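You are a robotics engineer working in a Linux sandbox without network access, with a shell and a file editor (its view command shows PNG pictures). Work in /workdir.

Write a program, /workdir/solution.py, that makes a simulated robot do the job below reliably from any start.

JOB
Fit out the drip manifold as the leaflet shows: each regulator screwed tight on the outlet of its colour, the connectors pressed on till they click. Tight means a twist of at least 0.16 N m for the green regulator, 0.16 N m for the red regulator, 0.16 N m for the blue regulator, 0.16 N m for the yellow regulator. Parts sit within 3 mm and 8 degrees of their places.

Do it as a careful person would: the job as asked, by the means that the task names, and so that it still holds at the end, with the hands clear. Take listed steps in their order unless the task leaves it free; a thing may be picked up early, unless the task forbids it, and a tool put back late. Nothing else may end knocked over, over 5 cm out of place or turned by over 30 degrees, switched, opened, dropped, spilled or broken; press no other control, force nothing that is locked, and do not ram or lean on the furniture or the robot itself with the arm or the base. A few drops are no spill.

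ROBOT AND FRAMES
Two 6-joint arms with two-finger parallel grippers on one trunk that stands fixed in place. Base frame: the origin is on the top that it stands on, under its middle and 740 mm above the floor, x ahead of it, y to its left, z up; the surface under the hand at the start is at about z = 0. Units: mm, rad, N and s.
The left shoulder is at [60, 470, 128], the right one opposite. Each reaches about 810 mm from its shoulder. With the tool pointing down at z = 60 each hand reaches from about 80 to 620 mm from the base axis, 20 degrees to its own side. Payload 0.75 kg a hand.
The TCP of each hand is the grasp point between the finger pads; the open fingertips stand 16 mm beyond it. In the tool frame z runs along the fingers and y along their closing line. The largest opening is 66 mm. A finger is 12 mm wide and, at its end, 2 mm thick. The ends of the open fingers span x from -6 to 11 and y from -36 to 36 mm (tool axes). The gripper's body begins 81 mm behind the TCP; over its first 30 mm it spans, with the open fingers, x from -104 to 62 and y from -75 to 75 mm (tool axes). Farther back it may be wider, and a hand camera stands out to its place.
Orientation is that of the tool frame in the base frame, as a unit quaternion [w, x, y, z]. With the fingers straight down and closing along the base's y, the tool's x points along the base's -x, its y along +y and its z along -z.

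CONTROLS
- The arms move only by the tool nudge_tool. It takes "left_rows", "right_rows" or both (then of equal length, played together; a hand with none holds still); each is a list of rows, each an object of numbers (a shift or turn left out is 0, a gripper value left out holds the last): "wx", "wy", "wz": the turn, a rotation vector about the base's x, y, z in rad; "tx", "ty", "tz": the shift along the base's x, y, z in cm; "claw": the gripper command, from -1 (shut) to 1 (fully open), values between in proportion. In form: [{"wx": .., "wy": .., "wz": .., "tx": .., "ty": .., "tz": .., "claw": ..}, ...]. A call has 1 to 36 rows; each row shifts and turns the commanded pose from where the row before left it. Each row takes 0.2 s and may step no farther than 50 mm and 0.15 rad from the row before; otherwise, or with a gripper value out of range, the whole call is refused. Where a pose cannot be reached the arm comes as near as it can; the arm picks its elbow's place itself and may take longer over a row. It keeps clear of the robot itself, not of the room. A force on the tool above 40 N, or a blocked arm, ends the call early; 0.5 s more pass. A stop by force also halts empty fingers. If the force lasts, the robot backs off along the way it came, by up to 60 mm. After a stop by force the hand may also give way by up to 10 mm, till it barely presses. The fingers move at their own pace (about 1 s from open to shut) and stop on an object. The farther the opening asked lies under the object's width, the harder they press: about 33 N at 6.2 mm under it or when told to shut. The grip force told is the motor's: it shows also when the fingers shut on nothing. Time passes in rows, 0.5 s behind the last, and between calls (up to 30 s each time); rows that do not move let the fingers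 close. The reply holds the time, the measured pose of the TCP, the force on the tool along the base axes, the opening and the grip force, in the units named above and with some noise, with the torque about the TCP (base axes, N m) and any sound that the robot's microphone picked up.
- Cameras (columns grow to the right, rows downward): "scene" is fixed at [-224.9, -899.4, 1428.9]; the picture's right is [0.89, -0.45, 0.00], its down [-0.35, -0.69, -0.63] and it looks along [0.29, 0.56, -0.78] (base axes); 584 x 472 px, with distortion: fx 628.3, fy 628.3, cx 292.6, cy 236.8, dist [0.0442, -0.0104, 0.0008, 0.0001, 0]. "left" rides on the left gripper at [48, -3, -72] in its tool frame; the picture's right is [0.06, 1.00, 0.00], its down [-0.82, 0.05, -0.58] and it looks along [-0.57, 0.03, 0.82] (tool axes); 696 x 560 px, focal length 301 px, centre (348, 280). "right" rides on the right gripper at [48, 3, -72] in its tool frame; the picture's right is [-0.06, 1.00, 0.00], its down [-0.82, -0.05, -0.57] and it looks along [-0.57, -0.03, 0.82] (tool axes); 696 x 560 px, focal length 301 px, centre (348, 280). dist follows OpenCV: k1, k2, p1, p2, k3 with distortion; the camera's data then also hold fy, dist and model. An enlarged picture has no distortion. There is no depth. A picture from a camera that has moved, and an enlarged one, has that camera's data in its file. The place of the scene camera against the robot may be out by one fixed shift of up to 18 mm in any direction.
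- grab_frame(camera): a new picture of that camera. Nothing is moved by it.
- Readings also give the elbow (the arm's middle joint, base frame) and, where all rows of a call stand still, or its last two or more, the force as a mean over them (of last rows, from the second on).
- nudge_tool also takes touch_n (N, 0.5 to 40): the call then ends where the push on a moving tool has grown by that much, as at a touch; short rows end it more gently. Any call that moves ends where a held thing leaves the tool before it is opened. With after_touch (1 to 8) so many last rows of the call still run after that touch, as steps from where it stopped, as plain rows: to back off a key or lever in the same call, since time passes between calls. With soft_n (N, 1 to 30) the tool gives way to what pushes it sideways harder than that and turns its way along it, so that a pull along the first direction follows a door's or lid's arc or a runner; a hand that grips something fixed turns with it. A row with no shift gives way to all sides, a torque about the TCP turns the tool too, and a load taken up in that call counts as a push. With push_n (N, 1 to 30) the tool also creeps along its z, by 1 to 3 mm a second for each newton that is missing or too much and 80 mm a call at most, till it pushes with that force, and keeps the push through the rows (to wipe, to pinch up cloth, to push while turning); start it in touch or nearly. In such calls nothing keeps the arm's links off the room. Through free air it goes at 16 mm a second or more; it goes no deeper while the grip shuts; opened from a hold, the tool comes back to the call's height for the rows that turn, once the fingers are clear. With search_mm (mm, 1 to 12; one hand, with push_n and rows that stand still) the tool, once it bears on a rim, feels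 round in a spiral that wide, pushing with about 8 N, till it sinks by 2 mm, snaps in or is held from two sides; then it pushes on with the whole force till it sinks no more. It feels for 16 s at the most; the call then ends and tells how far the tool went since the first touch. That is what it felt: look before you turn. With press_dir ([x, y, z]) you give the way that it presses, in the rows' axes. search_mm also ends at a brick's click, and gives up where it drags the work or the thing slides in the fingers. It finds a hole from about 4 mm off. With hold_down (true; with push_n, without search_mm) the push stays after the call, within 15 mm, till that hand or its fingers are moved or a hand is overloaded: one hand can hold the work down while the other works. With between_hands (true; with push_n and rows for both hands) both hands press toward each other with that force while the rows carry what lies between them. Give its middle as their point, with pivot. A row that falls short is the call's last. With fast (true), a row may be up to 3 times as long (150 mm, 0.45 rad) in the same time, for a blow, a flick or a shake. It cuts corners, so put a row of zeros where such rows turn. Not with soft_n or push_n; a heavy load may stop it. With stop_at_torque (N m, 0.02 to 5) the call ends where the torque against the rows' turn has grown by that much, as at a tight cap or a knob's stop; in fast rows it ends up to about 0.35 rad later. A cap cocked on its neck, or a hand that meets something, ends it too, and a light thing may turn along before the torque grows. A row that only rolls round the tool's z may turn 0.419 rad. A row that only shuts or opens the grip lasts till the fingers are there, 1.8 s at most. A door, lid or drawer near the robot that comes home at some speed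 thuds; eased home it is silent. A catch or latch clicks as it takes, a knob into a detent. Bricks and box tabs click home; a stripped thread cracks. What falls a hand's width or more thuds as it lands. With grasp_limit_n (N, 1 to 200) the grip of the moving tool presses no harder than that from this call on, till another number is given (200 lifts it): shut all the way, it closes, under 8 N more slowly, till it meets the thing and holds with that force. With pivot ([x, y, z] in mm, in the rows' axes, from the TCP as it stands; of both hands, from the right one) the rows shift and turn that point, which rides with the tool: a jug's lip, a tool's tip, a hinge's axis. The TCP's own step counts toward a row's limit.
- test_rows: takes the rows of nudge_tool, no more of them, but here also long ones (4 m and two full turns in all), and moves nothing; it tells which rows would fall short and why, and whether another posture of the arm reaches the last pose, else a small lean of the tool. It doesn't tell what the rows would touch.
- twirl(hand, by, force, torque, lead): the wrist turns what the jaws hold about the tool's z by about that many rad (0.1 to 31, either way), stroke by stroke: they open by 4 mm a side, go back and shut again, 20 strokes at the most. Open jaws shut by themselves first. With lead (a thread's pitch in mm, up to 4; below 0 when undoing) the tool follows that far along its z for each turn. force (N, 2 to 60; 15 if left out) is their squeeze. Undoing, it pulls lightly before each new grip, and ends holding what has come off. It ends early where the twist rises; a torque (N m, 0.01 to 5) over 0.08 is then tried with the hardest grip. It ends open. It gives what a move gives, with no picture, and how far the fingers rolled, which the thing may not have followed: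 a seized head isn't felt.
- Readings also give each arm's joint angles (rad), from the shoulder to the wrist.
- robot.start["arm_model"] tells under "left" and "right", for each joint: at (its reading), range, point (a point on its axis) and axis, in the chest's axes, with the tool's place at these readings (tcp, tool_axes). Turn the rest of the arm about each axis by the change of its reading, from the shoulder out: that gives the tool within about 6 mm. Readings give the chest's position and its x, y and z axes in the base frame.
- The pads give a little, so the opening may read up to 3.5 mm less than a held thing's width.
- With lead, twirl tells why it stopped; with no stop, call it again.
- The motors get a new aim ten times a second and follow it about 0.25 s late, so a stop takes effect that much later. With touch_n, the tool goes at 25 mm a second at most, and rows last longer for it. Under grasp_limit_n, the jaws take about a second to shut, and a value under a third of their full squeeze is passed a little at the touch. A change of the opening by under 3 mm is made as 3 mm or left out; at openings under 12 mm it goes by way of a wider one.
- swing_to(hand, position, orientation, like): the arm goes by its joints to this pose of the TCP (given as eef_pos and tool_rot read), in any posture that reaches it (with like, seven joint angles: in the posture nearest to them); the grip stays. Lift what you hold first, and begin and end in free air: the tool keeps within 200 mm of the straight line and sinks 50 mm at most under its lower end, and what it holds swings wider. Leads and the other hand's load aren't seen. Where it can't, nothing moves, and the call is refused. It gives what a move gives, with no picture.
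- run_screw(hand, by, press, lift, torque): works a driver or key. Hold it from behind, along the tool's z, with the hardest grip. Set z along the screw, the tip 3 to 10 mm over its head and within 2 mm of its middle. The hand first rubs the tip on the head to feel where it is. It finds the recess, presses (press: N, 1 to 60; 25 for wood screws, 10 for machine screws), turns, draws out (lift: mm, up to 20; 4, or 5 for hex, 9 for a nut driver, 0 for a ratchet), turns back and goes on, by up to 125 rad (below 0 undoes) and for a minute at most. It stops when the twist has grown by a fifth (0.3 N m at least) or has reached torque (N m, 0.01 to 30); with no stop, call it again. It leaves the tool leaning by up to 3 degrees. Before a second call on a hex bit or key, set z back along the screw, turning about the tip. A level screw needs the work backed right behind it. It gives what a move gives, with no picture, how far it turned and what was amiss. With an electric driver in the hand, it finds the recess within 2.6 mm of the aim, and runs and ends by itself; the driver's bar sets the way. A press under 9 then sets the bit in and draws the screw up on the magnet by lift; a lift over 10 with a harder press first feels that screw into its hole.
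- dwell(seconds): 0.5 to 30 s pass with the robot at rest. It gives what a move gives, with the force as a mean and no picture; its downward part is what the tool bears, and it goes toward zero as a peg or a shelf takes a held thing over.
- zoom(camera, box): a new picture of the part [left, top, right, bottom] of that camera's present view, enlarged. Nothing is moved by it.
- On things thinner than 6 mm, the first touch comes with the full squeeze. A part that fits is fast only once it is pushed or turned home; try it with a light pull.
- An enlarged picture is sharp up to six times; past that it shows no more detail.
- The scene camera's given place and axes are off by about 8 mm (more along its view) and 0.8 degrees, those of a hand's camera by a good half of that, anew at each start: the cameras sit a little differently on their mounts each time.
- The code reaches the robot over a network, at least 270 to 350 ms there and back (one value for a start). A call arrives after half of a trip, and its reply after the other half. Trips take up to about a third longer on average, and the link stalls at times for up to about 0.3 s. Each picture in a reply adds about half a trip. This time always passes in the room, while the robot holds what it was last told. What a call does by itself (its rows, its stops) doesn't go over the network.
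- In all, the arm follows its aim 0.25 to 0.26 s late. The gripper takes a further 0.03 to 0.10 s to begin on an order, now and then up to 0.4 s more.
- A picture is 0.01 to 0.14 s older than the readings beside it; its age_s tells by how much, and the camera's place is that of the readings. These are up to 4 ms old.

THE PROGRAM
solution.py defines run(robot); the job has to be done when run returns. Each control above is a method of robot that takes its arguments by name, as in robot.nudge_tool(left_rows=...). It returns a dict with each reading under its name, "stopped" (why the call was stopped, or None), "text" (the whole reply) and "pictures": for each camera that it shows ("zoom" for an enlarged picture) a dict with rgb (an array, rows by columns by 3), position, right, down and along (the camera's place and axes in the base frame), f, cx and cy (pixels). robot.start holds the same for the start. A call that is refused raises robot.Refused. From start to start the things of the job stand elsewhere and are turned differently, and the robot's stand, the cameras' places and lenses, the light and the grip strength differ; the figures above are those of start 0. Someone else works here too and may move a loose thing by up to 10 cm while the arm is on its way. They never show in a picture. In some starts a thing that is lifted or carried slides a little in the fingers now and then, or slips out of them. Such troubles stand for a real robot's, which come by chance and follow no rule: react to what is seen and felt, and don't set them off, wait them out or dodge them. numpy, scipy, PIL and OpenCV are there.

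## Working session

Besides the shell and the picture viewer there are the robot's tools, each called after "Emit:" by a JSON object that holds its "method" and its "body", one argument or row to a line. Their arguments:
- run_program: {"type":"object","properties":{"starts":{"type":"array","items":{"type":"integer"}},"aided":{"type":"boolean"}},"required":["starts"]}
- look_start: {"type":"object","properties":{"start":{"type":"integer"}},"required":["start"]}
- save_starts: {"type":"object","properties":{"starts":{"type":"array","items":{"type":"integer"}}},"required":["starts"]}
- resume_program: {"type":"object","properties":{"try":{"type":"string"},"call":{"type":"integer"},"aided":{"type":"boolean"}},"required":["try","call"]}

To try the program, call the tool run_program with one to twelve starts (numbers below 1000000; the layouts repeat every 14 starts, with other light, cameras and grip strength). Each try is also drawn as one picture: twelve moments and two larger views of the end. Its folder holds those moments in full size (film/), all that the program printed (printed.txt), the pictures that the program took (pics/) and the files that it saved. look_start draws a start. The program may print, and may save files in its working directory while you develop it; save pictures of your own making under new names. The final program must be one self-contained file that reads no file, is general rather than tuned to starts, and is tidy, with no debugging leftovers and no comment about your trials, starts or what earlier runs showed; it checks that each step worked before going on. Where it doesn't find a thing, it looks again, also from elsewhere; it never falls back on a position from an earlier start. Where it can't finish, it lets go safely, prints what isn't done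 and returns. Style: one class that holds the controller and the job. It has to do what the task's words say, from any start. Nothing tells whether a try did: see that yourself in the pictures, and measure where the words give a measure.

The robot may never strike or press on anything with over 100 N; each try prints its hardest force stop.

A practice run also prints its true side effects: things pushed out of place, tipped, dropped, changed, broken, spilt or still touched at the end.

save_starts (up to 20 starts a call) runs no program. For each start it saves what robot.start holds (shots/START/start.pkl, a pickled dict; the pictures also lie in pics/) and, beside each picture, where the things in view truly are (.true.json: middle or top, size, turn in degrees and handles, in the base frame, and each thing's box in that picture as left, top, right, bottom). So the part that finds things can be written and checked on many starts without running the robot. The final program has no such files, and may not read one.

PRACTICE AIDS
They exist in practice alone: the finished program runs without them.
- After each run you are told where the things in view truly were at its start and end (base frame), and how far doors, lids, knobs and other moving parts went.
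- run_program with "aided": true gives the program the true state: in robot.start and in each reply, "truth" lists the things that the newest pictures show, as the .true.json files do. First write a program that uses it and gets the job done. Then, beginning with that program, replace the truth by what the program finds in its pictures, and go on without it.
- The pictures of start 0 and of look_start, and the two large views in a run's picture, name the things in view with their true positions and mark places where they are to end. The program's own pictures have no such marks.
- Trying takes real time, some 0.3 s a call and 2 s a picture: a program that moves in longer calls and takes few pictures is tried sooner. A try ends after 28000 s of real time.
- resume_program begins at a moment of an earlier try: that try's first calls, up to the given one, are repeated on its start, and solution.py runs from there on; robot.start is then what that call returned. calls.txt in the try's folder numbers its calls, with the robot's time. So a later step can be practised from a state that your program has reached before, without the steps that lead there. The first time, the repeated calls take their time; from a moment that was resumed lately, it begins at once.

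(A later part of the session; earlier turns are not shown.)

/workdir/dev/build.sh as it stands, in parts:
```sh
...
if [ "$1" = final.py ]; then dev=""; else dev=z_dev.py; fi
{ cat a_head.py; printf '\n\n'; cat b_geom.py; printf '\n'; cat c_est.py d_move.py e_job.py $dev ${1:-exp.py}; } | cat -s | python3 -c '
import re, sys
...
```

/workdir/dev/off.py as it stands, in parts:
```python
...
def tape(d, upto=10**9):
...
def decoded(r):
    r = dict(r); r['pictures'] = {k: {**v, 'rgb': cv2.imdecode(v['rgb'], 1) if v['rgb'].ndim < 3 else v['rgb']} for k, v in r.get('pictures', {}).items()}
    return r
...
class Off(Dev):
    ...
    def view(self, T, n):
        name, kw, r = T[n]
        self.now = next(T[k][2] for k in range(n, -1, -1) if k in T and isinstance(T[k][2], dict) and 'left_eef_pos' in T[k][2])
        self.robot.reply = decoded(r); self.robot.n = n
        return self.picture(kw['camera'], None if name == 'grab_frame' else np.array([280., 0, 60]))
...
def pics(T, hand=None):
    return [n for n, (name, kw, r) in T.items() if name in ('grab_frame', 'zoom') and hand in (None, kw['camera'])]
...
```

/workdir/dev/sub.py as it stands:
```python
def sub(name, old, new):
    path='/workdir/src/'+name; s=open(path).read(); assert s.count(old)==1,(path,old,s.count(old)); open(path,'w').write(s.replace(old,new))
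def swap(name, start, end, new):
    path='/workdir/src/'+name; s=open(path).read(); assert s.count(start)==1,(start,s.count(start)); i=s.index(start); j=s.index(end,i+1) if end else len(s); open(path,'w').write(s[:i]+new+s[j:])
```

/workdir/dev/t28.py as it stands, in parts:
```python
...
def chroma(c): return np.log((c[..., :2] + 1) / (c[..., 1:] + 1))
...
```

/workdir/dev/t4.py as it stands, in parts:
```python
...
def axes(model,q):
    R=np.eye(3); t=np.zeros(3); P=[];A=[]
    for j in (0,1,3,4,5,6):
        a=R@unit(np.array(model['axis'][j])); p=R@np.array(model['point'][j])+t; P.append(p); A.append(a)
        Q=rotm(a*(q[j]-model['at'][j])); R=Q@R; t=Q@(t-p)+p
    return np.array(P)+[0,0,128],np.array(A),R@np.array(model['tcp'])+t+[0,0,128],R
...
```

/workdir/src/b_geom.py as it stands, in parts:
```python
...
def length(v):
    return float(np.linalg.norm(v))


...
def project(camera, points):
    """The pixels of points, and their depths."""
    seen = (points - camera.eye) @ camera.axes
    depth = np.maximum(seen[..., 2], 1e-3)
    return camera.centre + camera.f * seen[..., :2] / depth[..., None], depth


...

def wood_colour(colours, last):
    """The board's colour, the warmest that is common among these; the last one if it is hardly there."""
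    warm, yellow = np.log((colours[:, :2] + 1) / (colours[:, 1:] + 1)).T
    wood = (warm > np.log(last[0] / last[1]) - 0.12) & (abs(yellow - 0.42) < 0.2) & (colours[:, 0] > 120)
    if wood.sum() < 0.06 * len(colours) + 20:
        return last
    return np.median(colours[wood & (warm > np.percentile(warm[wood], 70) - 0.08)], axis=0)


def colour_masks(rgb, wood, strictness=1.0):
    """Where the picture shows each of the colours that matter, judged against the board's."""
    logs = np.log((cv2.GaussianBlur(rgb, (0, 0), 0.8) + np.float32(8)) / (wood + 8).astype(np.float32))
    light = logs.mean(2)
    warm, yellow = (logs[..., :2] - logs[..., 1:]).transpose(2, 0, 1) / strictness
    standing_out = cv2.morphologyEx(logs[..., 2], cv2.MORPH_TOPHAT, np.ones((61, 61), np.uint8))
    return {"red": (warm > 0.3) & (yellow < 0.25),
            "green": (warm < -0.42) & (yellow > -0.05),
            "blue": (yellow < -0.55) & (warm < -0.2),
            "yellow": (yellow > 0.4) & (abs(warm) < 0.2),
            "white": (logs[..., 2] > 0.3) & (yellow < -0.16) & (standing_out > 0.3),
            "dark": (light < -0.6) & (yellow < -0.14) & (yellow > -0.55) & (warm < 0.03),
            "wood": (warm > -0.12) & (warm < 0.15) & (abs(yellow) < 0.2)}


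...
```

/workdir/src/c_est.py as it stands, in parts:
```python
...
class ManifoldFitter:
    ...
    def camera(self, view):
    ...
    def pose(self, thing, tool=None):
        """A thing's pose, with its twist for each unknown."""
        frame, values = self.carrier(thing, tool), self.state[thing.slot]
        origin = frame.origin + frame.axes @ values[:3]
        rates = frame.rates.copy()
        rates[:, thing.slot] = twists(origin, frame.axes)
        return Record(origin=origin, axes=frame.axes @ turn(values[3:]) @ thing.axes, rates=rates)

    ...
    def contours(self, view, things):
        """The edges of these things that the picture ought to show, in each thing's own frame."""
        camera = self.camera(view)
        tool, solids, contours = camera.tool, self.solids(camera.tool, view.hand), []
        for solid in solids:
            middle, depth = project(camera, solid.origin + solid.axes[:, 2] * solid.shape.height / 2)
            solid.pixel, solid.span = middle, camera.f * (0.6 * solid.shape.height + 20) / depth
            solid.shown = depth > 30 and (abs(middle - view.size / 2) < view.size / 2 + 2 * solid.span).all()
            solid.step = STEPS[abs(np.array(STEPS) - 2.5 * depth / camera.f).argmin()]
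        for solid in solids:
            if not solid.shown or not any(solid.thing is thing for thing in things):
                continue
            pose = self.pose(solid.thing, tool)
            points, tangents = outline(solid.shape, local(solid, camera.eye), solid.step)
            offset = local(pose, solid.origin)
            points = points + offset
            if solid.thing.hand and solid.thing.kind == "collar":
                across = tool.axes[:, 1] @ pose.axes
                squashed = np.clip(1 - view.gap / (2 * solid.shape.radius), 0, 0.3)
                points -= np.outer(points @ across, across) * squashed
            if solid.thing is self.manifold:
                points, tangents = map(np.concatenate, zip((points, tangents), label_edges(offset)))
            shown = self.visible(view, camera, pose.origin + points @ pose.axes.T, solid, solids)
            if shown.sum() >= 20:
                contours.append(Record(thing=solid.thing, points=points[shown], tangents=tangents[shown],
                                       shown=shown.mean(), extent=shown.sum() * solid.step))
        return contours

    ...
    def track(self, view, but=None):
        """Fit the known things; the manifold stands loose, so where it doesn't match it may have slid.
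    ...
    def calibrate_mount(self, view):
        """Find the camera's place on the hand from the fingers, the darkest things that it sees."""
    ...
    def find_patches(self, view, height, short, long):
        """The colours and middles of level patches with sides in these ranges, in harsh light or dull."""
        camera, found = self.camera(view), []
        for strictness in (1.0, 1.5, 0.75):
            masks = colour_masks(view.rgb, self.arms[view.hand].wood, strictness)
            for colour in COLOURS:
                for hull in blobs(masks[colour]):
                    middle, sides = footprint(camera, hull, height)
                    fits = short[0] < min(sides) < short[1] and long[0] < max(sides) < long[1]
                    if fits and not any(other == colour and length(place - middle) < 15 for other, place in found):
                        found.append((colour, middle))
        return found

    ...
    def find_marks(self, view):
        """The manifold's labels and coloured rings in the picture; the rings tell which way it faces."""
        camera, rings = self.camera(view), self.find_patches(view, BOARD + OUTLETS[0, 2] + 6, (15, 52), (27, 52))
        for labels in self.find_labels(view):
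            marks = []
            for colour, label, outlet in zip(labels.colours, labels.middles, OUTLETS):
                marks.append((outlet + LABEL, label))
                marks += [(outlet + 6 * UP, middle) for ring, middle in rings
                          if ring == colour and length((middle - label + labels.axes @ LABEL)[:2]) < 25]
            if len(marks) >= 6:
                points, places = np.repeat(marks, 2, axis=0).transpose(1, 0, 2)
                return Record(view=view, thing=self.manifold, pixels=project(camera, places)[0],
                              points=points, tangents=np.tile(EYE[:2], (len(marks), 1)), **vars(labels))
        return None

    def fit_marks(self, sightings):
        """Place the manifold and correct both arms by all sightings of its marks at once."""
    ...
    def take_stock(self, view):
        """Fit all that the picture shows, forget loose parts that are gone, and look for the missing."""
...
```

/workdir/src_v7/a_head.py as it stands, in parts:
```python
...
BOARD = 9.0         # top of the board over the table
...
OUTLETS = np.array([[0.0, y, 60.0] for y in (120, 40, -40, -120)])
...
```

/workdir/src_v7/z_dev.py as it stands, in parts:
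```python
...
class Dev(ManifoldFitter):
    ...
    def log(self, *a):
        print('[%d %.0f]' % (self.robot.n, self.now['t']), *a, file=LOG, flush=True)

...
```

```bash
cd /workdir; cat > dev/t29.py <<'EOF'
exec(open('/workdir/dev/t28.py').read().split("if __name__")[0])
for run, per in data:
    for h, views in per.items():
        c = np.concatenate([v[0] for v in views]); p = np.concatenate([v[1] for v in views])
        b = (p[:, 0] > 345) & (p[:, 0] < 450) & (abs(p[:, 1]) < 160)
        t = (p[:, 0] > 520) & (abs(p[:,1])>300) | (abs(p[:, 1]) > 450)
        print(run[-11:], h[0], np.median(c[b], 0), chroma(np.median(c[b], 0)), t.sum(), np.median(c[t], 0), chroma(np.median(c[t], 0)))
EOF
python3 dev/t29.py
```

```text
015_start15 l [205. 160. 107.] [0.246 0.399] 2756 [157. 162. 136.] [-0.031  0.174]
015_start15 r [201. 147.  93.] [0.311 0.454] 2809 [49. 41. 36.] [0.174 0.127]
015_start17 l [204. 159. 102.] [0.248 0.44 ] 2716 [85.5 71.5 56.5] [0.177 0.232]
015_start17 r [210. 162. 104.] [0.258 0.44 ] 2788 [55.  51.5 46. ] [0.065 0.111]
015_start18 l [243. 192. 131.] [0.234 0.38 ] 2703 [190. 188. 156.] [0.011 0.186]
015_start18 r [223. 180. 120.] [0.213 0.403] 2746 [84. 63. 53.] [0.284 0.17 ]
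015_start19 l [196. 151. 102.] [0.259 0.389] 2746 [96.5 84.5 92. ] [ 0.131 -0.084]
015_start19 r [234. 175. 118.] [0.289 0.391] 2754 [56. 49. 42.] [0.131 0.151]
015_start21 l [231. 190. 132.] [0.194 0.362] 2804 [184. 189. 160.] [-0.027  0.166]
015_start21 r [252. 197. 130.] [0.245 0.413] 2734 [63. 60. 55.] [0.048 0.086]
015_start22 l [205. 162. 112.] [0.234 0.366] 2670 [109.   90.   80.5] [0.19 0.11]
015_start22 r [230. 172. 116.] [0.289 0.391] 2716 [122. 119.  98.] [0.025 0.192]
015_start24 l [231. 182. 127.] [0.237 0.357] 2734 [135. 111. 114.] [ 0.194 -0.026]
015_start24 r [216. 167. 117.] [0.256 0.353] 2714 [65.5 47.  39. ] [0.326 0.182]
015_start25 l [229. 176. 115.] [0.262 0.423] 2569 [182. 179. 144.] [0.017 0.216]
015_start25 r [219. 177. 120.] [0.212 0.386] 2778 [74. 58. 50.] [0.24  0.146]
016_start31 l [207. 157. 104.] [0.275 0.409] 2739 [134. 124.  97.] [0.077 0.243]
016_start31 r [237. 177. 112.] [0.29  0.454] 2651 [68. 62. 53.] [0.091 0.154]
016_start32 l [231. 184. 128.] [0.226 0.361] 2757 [185. 188. 161.] [-0.016  0.154]
016_start32 r [220. 178. 123.] [0.211 0.367] 2705 [82. 62. 54.] [0.276 0.136]
016_start33 l [193.5 143.   85. ] [0.301 0.515] 2777 [135. 129.  95.] [0.045 0.303]
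016_start33 r [219. 166. 102.] [0.276 0.483] 2771 [56. 48. 41.] [0.151 0.154]
016_start34 l [234. 181. 118.] [0.256 0.425] 2746 [158.  153.5 113. ] [0.029 0.304]
016_start34 r [209. 167. 109.] [0.223 0.423] 2760 [115.5 122.  105. ] [-0.054  0.149]
016_start35 l [229.  177.5 116. ] [0.253 0.422] 2711 [175. 171. 139.] [0.023 0.206]
016_start35 r [254. 217. 140.] [0.157 0.436] 2739 [71. 65. 55.] [0.087 0.164]
016_start36 l [243. 198. 133.] [0.204 0.395] 2696 [140.  123.  117.5] [0.128 0.045]
016_start36 r [254. 201. 131.] [0.233 0.425] 2634 [91. 78. 66.] [0.152 0.165]
023_start40 l [231. 182. 124.] [0.237 0.381] 2696 [170. 170. 141.] [0.    0.186]
023_start40 r [206. 161. 110.] [0.245 0.378] 2737 [54. 41. 33.] [0.27  0.211]
023_start41 l [227. 174. 116.] [0.265 0.403] 2665 [155. 152. 121.] [0.019 0.226]
023_start41 r [220. 170. 111.] [0.256 0.423] 2709 [55. 50. 47.] [0.094 0.061]
023_start42 l [239. 185. 121.] [0.255 0.422] 2712 [196. 196. 162.] [0.    0.189]
023_start42 r [235. 181. 121.] [0.26 0.4 ] 2709 [134. 129. 109.] [0.038 0.167]
023_start43 l [245. 192. 130.] [0.243 0.387] 2739 [175. 177. 151.] [-0.011  0.158]
023_start43 r [216. 163. 107.] [0.28  0.418] 2732 [54. 44. 39.] [0.201 0.118]
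023_start44 l [208. 164. 109.] [0.236 0.405] 2625 [147. 136.  90.] [0.077 0.409]
023_start44 r [242. 185. 120.] [0.267 0.43 ] 2697 [125. 111.  84.] [0.118 0.276]
023_start45 l [216. 173. 124.] [0.221 0.331] 2707 [146. 148. 127.] [-0.014  0.152]
023_start45 r [220. 173. 120.] [0.239 0.363] 2721 [66. 62. 60.] [0.062 0.032]
023_start46 l [232. 174. 114.] [0.286 0.42 ] 2743 [183. 178. 147.] [0.028 0.19 ]
023_start46 r [201. 157. 105.] [0.246 0.399] 2770 [54. 51. 46.] [0.056 0.101]
023_start47 l [201.5 156.  105. ] [0.254 0.393] 2637 [156. 156. 129.] [0.    0.189]
023_start47 r [249. 177. 114.] [0.34  0.437] 2709 [63. 52. 47.] [0.189 0.099]
023_start48 l [231. 180. 123.] [0.248 0.378] 2632 [174. 176. 149.] [-0.011  0.166]
023_start48 r [240. 186. 122.] [0.254 0.419] 2752 [120. 129. 112.] [-0.072  0.14 ]
023_start49 l [240. 163. 104.] [0.385 0.446] 2659 [190. 162. 125.] [0.159 0.257]
```

```bash
cd /workdir; cat > /tmp/e.py <<'EOF'
from sub import *
swap('b_geom.py', 'def wood_colour', 'def colour_masks', '''def wood_colour(colours, last):
    """The board's colour, the warmest that is common among these; the last one if it is hardly there."""
    warm, yellow = np.log((colours[:, :2] + 1) / (colours[:, 1:] + 1)).T
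    warmth = warm + yellow
    wood = (abs(warm - 0.22) < 0.26) & (abs(yellow - 0.4) < 0.3) & (colours[:, 0] > 100)
    wood &= warmth > np.log(last[0] / last[2]) - 0.35
    if wood.sum() < 0.06 * len(colours) + 20:
        return last
    return np.median(colours[wood & (warmth > np.percentile(warmth[wood], 70) - 0.1)], axis=0)


''')
sub('c_est.py', '''                    fits = short[0] < min(sides) < short[1] and long[0] < max(sides) < long[1]
                    if fits and not any(other == colour and length(place - middle) < 15 for other, place in found):
                        found.append((colour, middle))''', '''                    new = all(other != colour or length(place - middle) > 15 for other, place in found)
                    if new and short[0] < min(sides) < short[1] and long[0] < max(sides) < long[1]:
                        found.append((colour, middle))''')
sub('c_est.py', '''        camera, rings = self.camera(view), self.find_patches(view, BOARD + OUTLETS[0, 2] + 6, (15, 52), (27, 52))
''', '''        camera = self.camera(view)
        rings = self.find_patches(view, BOARD + OUTLETS[0, 2] + 6, (15, 52), (27, 52))
''')
EOF
cat dev/sub.py; PYTHONPATH=dev python3 /tmp/e.py; grep -n '.\{111,\}' src/[a-e]_*.py; sed -n '/^def wood_colour/,/^def colour_masks/p' src/b_geom.py; python3 dev/t26.py
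```

```text
def sub(name, old, new):
    path='/workdir/src/'+name; s=open(path).read(); assert s.count(old)==1,(path,old,s.count(old)); open(path,'w').write(s.replace(old,new))
def swap(name, start, end, new):
    path='/workdir/src/'+name; s=open(path).read(); assert s.count(start)==1,(start,s.count(start)); i=s.index(start); j=s.index(end,i+1) if end else len(s); open(path,'w').write(s[:i]+new+s[j:])
def wood_colour(colours, last):
    """The board's colour, the warmest that is common among these; the last one if it is hardly there."""
    warm, yellow = np.log((colours[:, :2] + 1) / (colours[:, 1:] + 1)).T
    warmth = warm + yellow
    wood = (abs(warm - 0.22) < 0.26) & (abs(yellow - 0.4) < 0.3) & (colours[:, 0] > 100)
    wood &= warmth > np.log(last[0] / last[2]) - 0.35
    if wood.sum() < 0.06 * len(colours) + 20:
        return last
    return np.median(colours[wood & (warmth > np.percentile(warmth[wood], 70) - 0.1)], axis=0)


def colour_masks(rgb, wood, strictness=1.0):
023_start49 none 2 | warm 2 | cool 2 | bright 2 | dim 2 | green 2 | pink 2 | hot 2
24 {'none': 93, 'none none': 0, 'warm': 90, 'warm none': 1, 'cool': 93, 'cool none': 0, 'bright': 72, 'bright none': 6, 'dim': 93, 'dim none': 0, 'green': 93, 'green none': 0, 'pink': 92, 'pink none': 0, 'hot': 77, 'hot none': 2}
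```

```bash
cd /workdir; (python3 dev/t18.py $(ls runs | grep -E '^023_start4[0-8]|^016_') > /tmp/o1.txt 2>&1 &) ; timeout 550 python3 dev/t18.py $(ls runs | grep -E '^015_') > /tmp/o2.txt 2>&1; sleep 60; cat /tmp/o1.txt /tmp/o2.txt
```

```text
Traceback (most recent call last):
  File "/workdir/dev/t18.py", line 17, in <module>
    f.picture=picture; f.go_and_look=look; t=time.process_time(); f.survey()
                                                                  ~~~~~~~~^^
  File "<string>", line 1268, in survey
  File "/workdir/dev/t18.py", line 11, in look
    cur['v']=f.view(T,n); assert cur['v'].hand==hand; return cur['v']
                                 ^^^^^^^^^^^^^^^^^^^
AssertionError
015_start15 cpu 12
015_start17 cpu 13
Traceback (most recent call last):
  File "/workdir/dev/t18.py", line 17, in <module>
    f.picture=picture; f.go_and_look=look; t=time.process_time(); f.survey()
                                                                  ~~~~~~~~^^
  File "<string>", line 1268, in survey
  File "/workdir/dev/t18.py", line 11, in look
    cur['v']=f.view(T,n); assert cur['v'].hand==hand; return cur['v']
                                 ^^^^^^^^^^^^^^^^^^^
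AssertionError
```

```bash
cd /workdir; cat src/d_move.py
```

```text
    # ---- moving ----

    def nudge(self, hand, rows, **options):
        """Play rows, keeping track of the orientation told; tells why they stopped short, if so."""
        arm = self.arms[hand]
        try:
            self.now = self.robot.nudge_tool(**{hand + "_rows": rows}, **options)
        except self.robot.Refused as refusal:
            raise Mishap("a move was refused (%s)" % refusal) from refusal
        for step in rows:
            arm.told = turn([step.get(key, 0.0) for key in ("wx", "wy", "wz")]) @ arm.told
        if self.now["stopped"] or length(rotvec(arm.told @ self.reading(hand)[1].T)) > 0.2:
            arm.told = self.reading(hand)[1]
        heard = self.now.get("heard") or ""
        for part in self.parts:
            if part.outlet is None and "pop" in heard:
                part.clicked = False
            elif part is arm.held and "snap" in heard:
                part.clicked = True
        return self.now["stopped"]

    def play(self, hand, rows, **options):
        for first in range(0, len(rows), 36):
            if self.nudge(hand, rows[first:first + 36], **options):
                raise Mishap(self.now["stopped"].split(";")[0])

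    def posture(self, hand, origin, axes):
        """What the arm has to read for the tool truly to be at this pose, and how much that strains it."""
        model = self.arms[hand].model
        joints = self.reading(hand)[2]
        for _ in range(30):
            chain = forward(model, joints, self.chest)
            bend, shift, _ = self.bend(hand, chain)
            position, rot = (origin - shift) @ bend, bend.T @ axes
            error = np.r_[(position - chain.tcp) / 200, rotvec(rot @ chain.rot.T)]
            if length(error) < 2e-3:
                break
            rates = np.r_[np.cross(chain.axes, chain.tcp - chain.points).T / 200, chain.axes.T]
            step = np.linalg.solve(rates.T @ rates + 0.002 * np.eye(6), rates.T @ error)
            joints = joints + step * min(1, 0.5 / abs(step).max())
        joints[-1] = (joints[-1] + np.pi) % (2 * np.pi) - np.pi
        low, high = np.array(model["range"])[JOINTS].T
        high[2] = 2.75                            # folded farther, the arm meets itself
        low[3:5], high[3] = (-1.7, 0.4), 1.7      # a straight wrist would swing the forearm round
        overturned = np.maximum(np.maximum(low - joints, joints - high) + 0.2, 0).sum()
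        stretch = length(position - WRIST * rot[:, 2] - self.shoulder(hand))
        return Record(position=position, rot=rot, joints=joints, stretch=stretch,
                      strain=max(stretch - STRETCH, 0) + 100 * (overturned + length(error)))

    def glide(self, hand, poses, pace=30.0, opening=None):
        """Move the tool through these true poses, by so many mm a row."""
        position, rot, _ = self.reading(hand)
        rows = []
        for pose in poses:
            goal = self.posture(hand, *pose)
            shift, spin = goal.position - position, rotvec(goal.rot @ rot.T)
            count = int(max(length(shift) / pace, length(spin) / 0.14)) + 1
            rows += [row(shift / count, spin / count)] * count
            position, rot = goal.position, goal.rot
        if opening is not None:
            rows[0] = dict(rows[0], claw=claw(opening))
        self.play(hand, rows)

    def rolled(self, hand):
        """The reading of the wrist's last joint, counted about the tool's z."""
        _, rot, joints = self.reading(hand)
        return joints[-1] * np.sign(forward(self.arms[hand].model, joints, self.chest).axes[-1] @ rot[:, 2])

    def roll_rows(self, hand, angle, step=0.145, lead=0.0):
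        """Rows that turn the wrist's last joint alone, and follow a thread of this pitch."""
        count, axis = int(abs(angle) / step) + 1, self.arms[hand].told[:, 2]
        return [row(axis * angle / count * lead / (2 * np.pi), axis * angle / count)] * count

    def set_opening(self, hand, opening, **options):
        return self.nudge(hand, [{"claw": claw(opening)}], **options)

    def open_fingers(self, hand, opening):
        """Open the fingers, again if a stop has halted them."""
        for _ in range(3):
            if not self.set_opening(hand, opening) and self.gap(hand) > opening - 6:
                return
        raise Mishap("the fingers don't open")

    def push(self, hand, force):
        """Press straight down with this force; the tool backs off if it presses harder."""
        self.play(hand, [{"tz": 0.0}] * 8, push_n=force, press_dir=(-UP).tolist())

    def miss(self, hand, point, goal):
        """From a point that rides on the tool to its goal."""
        tool = self.tool(hand)
        return goal - tool.origin - tool.axes @ point

    def bears(self, hand):
        """Whether the tool bore on something as it last sank."""
        pushes = self.arms[hand].pushes
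        return self.now[hand + "_contact_force"][2] > np.median(pushes[-40:]) + TOUCH

    def sink(self, hand, point, goal, axes, step):
        """Bring a point on the tool straight over its goal and a step down.

        It never goes up, for the joints have play and the tool would jump.
        """
        above = -self.miss(hand, point, goal)[2]
        step = np.clip(step, 0, max(above + 0.5, 0))
        self.glide(hand, [(goal + UP * (above - step) - axes @ point, axes)], max(3, step / 3))
        self.arms[hand].pushes.append(self.now[hand + "_contact_force"][2])

    def approach(self, hand, point, goal, axes, share):
        self.sink(hand, point, goal, axes, share * (-self.miss(hand, point, goal)[2] - 1))

    def close_in(self, hand, point, goal, axes, aside):
        """Sink toward the goal till the point is just over it, and no farther off than aside."""
        for _ in range(8):
            miss = self.miss(hand, point, goal)
            if length(miss[:2]) < aside and miss[2] > -8 or self.bears(hand):
                return
            self.approach(hand, point, goal, axes, 0.4)

    def lower(self, hand, point, goal, axes, step=5.0):
        """Sink the point to its goal, or till the tool bears on something; tells how far it is short."""
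        for _ in range(16):
            if self.miss(hand, point, goal)[2] > -0.7 or self.bears(hand):
                break
            self.sink(hand, point, goal, axes, step)
        return -self.miss(hand, point, goal)[2]

    def rise(self, hand, height):
        """Go straight up till the TCP is at about this height, drawing in where the arm is too short."""
        tool = self.tool(hand)
        for extra in (10, 3):
            if self.tool(hand).origin[2] < height - 6:
                goal = np.r_[tool.origin[:2], height + extra]
                midway = (self.tool(hand).origin + goal) / 2
                self.glide(hand, [(self.within_reach(hand, place, tool.axes), tool.axes)
                                  for place in (midway, goal)], 15)

    def within_reach(self, hand, place, axes):
        """The place, or else the nearest one at its height that the arm reaches."""
        inward = self.shoulder(hand) - place
        excess = self.posture(hand, place, axes).stretch - STRETCH - 10
        return place + unit(inward * [1, 1, 0]) * 1.1 * max(excess, 0)

    def obstacles(self, but=None):
        """Upright cylinders (x, y, radius, top) round all that stands on the table."""
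        cylinders = [(*self.chest[:2], POLE, 70.0)]
        cylinders += [(*self.shoulder(hand)[:2], ARM_FOOT, 25.0) for hand in HANDS]
        for solid in self.solids():
            if solid.thing is not but:
                tilt = length(solid.axes[:2, 2])
                for height in np.linspace(0, solid.shape.height, 2 + int(4 * tilt)):
                    centre = solid.origin + solid.axes[:, 2] * height
                    cylinders.append((*centre[:2], solid.shape.radius, centre[2] + solid.shape.radius * tilt))
        if self.manifold.known:
            frame = self.pose(self.manifold)
            for y in np.linspace(-170, 170, 18):
                for x, radius, top in ((0, 24, 62), (-45, 17, 19), (30, 17, 19)):
                    centre = frame.origin + frame.axes @ [x, y, top]
                    cylinders.append((*centre[:2], radius, centre[2]))
        return np.array(cylinders)

    def room(self, points, but=None):
        """How far these points stay from everything, also on their way down to there."""
        cylinders = np.r_[self.obstacles(but), [(*self.chest[:2], 40.0, 1000.0)]]
        aside = np.linalg.norm(points[:, None, :2] - cylinders[:, :2], axis=2) - cylinders[:, 2]
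        return np.maximum(aside, points[:, 2:] - cylinders[:, 3]).min()

    def clearance(self, origin, axes, opening, but=None):
        """How far the gripper, and the space that its fingers shut through, stay from everything."""
        fingers = [(x, side * (opening / 2 + 2 + 0.46 * up), TIP - up)
                   for up in (0, 10, 20, 35, 50, 70) for side in ((1, -1) if up < 20 else (1, 0, -1))
                   for x in (-2 - 0.37 * up, 3, 9 + 0.19 * up)]
        body = origin + GRIPPER_BODY @ axes.T
        return min(self.room(np.r_[origin + np.array(fingers) @ axes.T, body], but),
                   body[:, 2].min() - BOARD + 4,
                   self.pose(self.manifold).origin[0] + BEYOND - body[:, 0].max())

    def easiest(self, options, but=None):
        """Of these ways to bring a point on the tool to a goal, the one with most room and least strain."""
        best = None
        for option in sorted(options, key=lambda option: option.cost):
            if best and best.merit >= 20 - option.cost:
                break
            origin = option.goal - option.axes @ option.point
            option.room = min(self.clearance(origin, option.axes, option.opening, but), 20)
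            option.merit = option.room - option.cost
            if best is None or option.merit > best.merit:
                strain = max(self.posture(option.hand, place, option.axes).strain
                             for place in (origin, origin + 40 * UP))
                option.room, option.merit = option.room - strain, option.merit - strain
                best = option if best is None or option.merit > best.merit else best
        return best

    def overhang(self, hand):
        """How far the fingers, or what they hold, reach from the TCP."""
        held = self.arms[hand].held
        return max(TIP, length(self.tool(hand).origin - self.pose(held).origin) if held else 0)

    def travel(self, hand, origin, axes, opening=None):
        """Go up, across above all that is in the way, and down to this pose."""
        here, arm = self.tool(hand), self.arms[hand]
        cylinders, way = self.obstacles(), origin[:2] - here.origin[:2]
        along = np.clip((cylinders[:, :2] - here.origin[:2]) @ way / max(way @ way, 1), 0, 1)
        nearest = here.origin[:2] + along[:, None] * way
        aside = np.linalg.norm(nearest - cylinders[:, :2], axis=1) - cylinders[:, 2]
        breadth = 45 if max(here.axes[2, 2], axes[2, 2]) < -0.95 else 140
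        top = (cylinders[:, 3] - 1.5 * np.maximum(aside - breadth, 0)).max()
        height = max(top, BOARD + SHAPES["regulator"].height) + self.overhang(hand) + 22
        self.rise(hand, height)
        poses = [(self.within_reach(hand, np.r_[origin[:2], max(origin[2], height)], axes), axes)]
        joints = np.array([self.reading(hand)[2], self.posture(hand, *poses[0]).joints])
        if abs(joints[1] - joints[0]).max() > 1.8:
            midway = (self.tool(hand).origin + poses[0][0]) / 2
            poses.insert(0, (midway, forward(arm.model, joints.mean(0), self.chest).rot))
        self.glide(hand, poses, 30 if arm.held else 45, opening)
        if length(poses[-1][0] - origin) > 3:
            self.glide(hand, [(origin, axes)], 15)

    def park(self, hand):
        place = np.array([230.0, 380.0 * HANDS[hand], 220.0])
        if length(self.tool(hand).origin - place) > 60:
            self.travel(hand, place, downward(0))

    def go_and_look(self, hand, x, y, z, yaw):
        """Take the hand to a viewpoint, given for the left one and mirrored for the right."""
        self.park(OTHER[hand])
        self.travel(hand, np.array([x, y * HANDS[hand], z], float), downward(yaw * HANDS[hand]), 66)
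        return self.picture(hand)

    def survey(self):
        """Calibrate both arms on the manifold, and find the parts."""
        sightings = []
        for hand in HANDS:
            calibrated, found = False, 0
            for viewpoint in MANIFOLD_VIEWS:
                view = self.go_and_look(hand, *viewpoint)
                calibrated = calibrated or self.calibrate_mount(view)
                marks = self.find_marks(view)
                if marks and (not sightings or marks.colours == sightings[0].colours):
                    sightings.append(marks)
                    found += 1
                if found >= 3 and calibrated:
                    break
            if not (found and calibrated):
                raise Unfinished("the %s hand's camera doesn't find the manifold" % hand)
        self.fit_marks(sightings)
        for marks in sightings:
            self.track(marks.view)
        for hand in reversed(HANDS):
            for viewpoint in TABLE_VIEWS:
                self.take_stock(self.go_and_look(hand, *viewpoint))
        return True

    def find_manifold(self):
        """Find the manifold anew by its labels, with an empty hand."""
        hand = min(HANDS, key=lambda hand: bool(self.arms[hand].held))
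        for viewpoint in MANIFOLD_VIEWS:
            view = self.go_and_look(hand, *viewpoint)
            for labels in self.find_labels(view):
                if labels.colours == self.outlet_colours:
                    self.put(self.manifold, labels.origin, labels.axes, [5, 5, 0.01, 1e-4, 1e-4, 0.03])
            self.take_stock(view)
            if not self.manifold_lost:
                return
        raise Unfinished("the manifold isn't to be found")

    def inspect_outlet(self, hand, part, index):
        """Look for a part on an outlet, at any height from home to barely on."""
        kind, view = KINDS[part.kind], self.close_up(hand, part)
        poses = [(self.outlet(index) + height * UP, EYE) for height in np.linspace(kind.seat, kind.mouth, 5)]
        return (self.fit_from(view, part, poses, [1, 1, 2, 0.06, 0.06, 0.001], 0.2)
                and (part.kind != "strainer" or self.shows_cap(view, part)) and self.is_evident(view, part))

    def search_outlet(self, hand, part, index):
        """See whether a missing part has fallen onto an outlet."""
        kind = KINDS[part.kind]
        self.put(part, self.outlet(index) + kind.rest * UP, EYE, [1, 1, 2, 0.06, 0.06, 0.001])
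        seen = self.inspect_outlet(hand, part, index)
        aside, above, _ = self.offset(part, index)
        part.known = seen and aside < 5 and above > -4 and self.note_find(part)

    def search(self, part):
        """Look for a missing part where it was last, and then farther and farther from there."""
        part.searches += 1
        last = self.pose(part).origin
        index = min(range(len(OUTLETS)), key=lambda index: length(self.outlet(index) - last))
        over_outlet = length((self.outlet(index) - last)[:2]) < 50 and self.is_next(part, index)
        spots = [last[:2] - [30, 0]] + sorted(SEARCH_SPOTS, key=lambda spot: length(spot - last[:2]))
        for number, (x, y) in enumerate(spots):
            hand = "left" if y > 0 else "right"
            view = self.go_and_look(hand, np.clip(x, 140, 410), np.clip(abs(y), 110, 400), 230, 0)
            if over_outlet and number < 3:
                self.search_outlet(hand, part, index)
            self.take_stock(view)
            if part.known:
                return
        part.finds.clear()
```

```bash
cd /workdir; cat > dev/t30.py <<'EOF'
exec(open('/workdir/dev/off.py').read())
import glob
for run in sys.argv[1:]:
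    T=tape(run,90); f=Off(decoded(T[0][2])); f.verbose=int(os.environ.get('V',0))
    G=[n for n in pics(T) if T[n][0]=='grab_frame']
    hands=''.join(T[n][1]['camera'][0] for n in G)
    import re
    m=re.match(r'(l+)(r+)(rrll)', hands)
    if not m: print(run, 'skip', hands); continue
    nl, nr = len(m.group(1)), len(m.group(2))
    cur={}
    def look(n):
        cur['z']=[]
        for k in range(n+1,10**4):
            if k not in T or T[k][0]!='zoom': break
            cur['z'].append(f.view(T,k))
        cur['v']=f.view(T,n); return cur['v']
    real=f.picture
    def picture(hand,at=None,zoom=2.0):
        if zoom!=3.0: return real(hand,at,zoom)
        best=[z for z in cur['z'] if (abs(project(f.camera(z),at)[0]-z.size/2)<z.size/2-70).all()]
        return min(best,key=lambda z:length(project(f.camera(z),at)[0]-z.size/2)) if best else cur['v']
    f.picture=picture; t=time.process_time(); S=[]; cal={}
    for n in G[:nl+nr]:
        v=look(n); cal[v.hand]=cal.get(v.hand) or f.calibrate_mount(v); mk=f.find_marks(v)
        if mk: S.append(mk)
    f.fit_marks(S)
    for mk in S: f.track(mk.view)
    for n in G[nl+nr:nl+nr+4]: f.take_stock(look(n))
    M=f.pose(f.manifold); print(run,nl,nr,len(S),'cpu %.0f'%(time.process_time()-t))
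    for p in f.parts:
        P = f.pose(p); o = (P.origin - M.origin) @ M.axes + [280, 0, 9]
        r = {'strainer': 245, 'regulator': 320, 'collar': -240, 'connector': -305}[p.kind]
        if not p.known or P.axes[2, 2] < 0.995 or abs(o[1] - r) > 6 or abs((o[0] - 195) % 70 - 35) > 6 or abs(o[2] - 9) > 2.5:
            print('   ODD', p.kind, p.colour, p.known, o, P.axes[:, 2])
EOF
(python3 dev/t30.py $(ls runs | grep -E '^023_start4[0-8]|^016_start3[12]') > /tmp/o1.txt 2>&1 &) ; timeout 550 python3 dev/t30.py $(ls runs | grep -E '^015_|^016_start3[3-6]') > /tmp/o2.txt 2>&1; sleep 20; cat /tmp/o1.txt /tmp/o2.txt
```

```text
016_start31 7 7 6 cpu 29
016_start32 4 4 6 cpu 50
023_start40 7 7 7 cpu 49
023_start41 4 4 6 cpu 41
023_start42 4 7 6 cpu 39
023_start43 4 4 6 cpu 42
023_start44 7 7 6 cpu 60
   ODD collar red True [ 441.27 -240.03    4.96] [0.13 0.01 0.99]
023_start45 4 7 7 cpu 50
023_start46 4 4 6 cpu 63
023_start47 4 4 6 cpu 45
023_start48 7 6 7 cpu 39
015_start15 4 4 6 cpu 25
015_start17 4 4 6 cpu 51
015_start18 7 7 6 cpu 28
015_start19 4 4 6 cpu 56
015_start21 7 6 8 cpu 44
   ODD collar red True [ 371.62 -239.94    8.72] [-0.29  0.02  0.96]
015_start22 4 3 6 cpu 60
   ODD collar red True [ 444.03 -240.58   15.38] [-0.98  0.12  0.17]
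015_start24 4 7 6 cpu 55
015_start25 4 7 7 cpu 65
016_start33 4 7 7 cpu 57
   ODD collar red True [ 370.69 -240.51   10.14] [-0.27 -0.01  0.96]
016_start34 4 7 6 cpu 49
016_start35 7 7 5 cpu 24
016_start36 7 7 4 cpu 14
```

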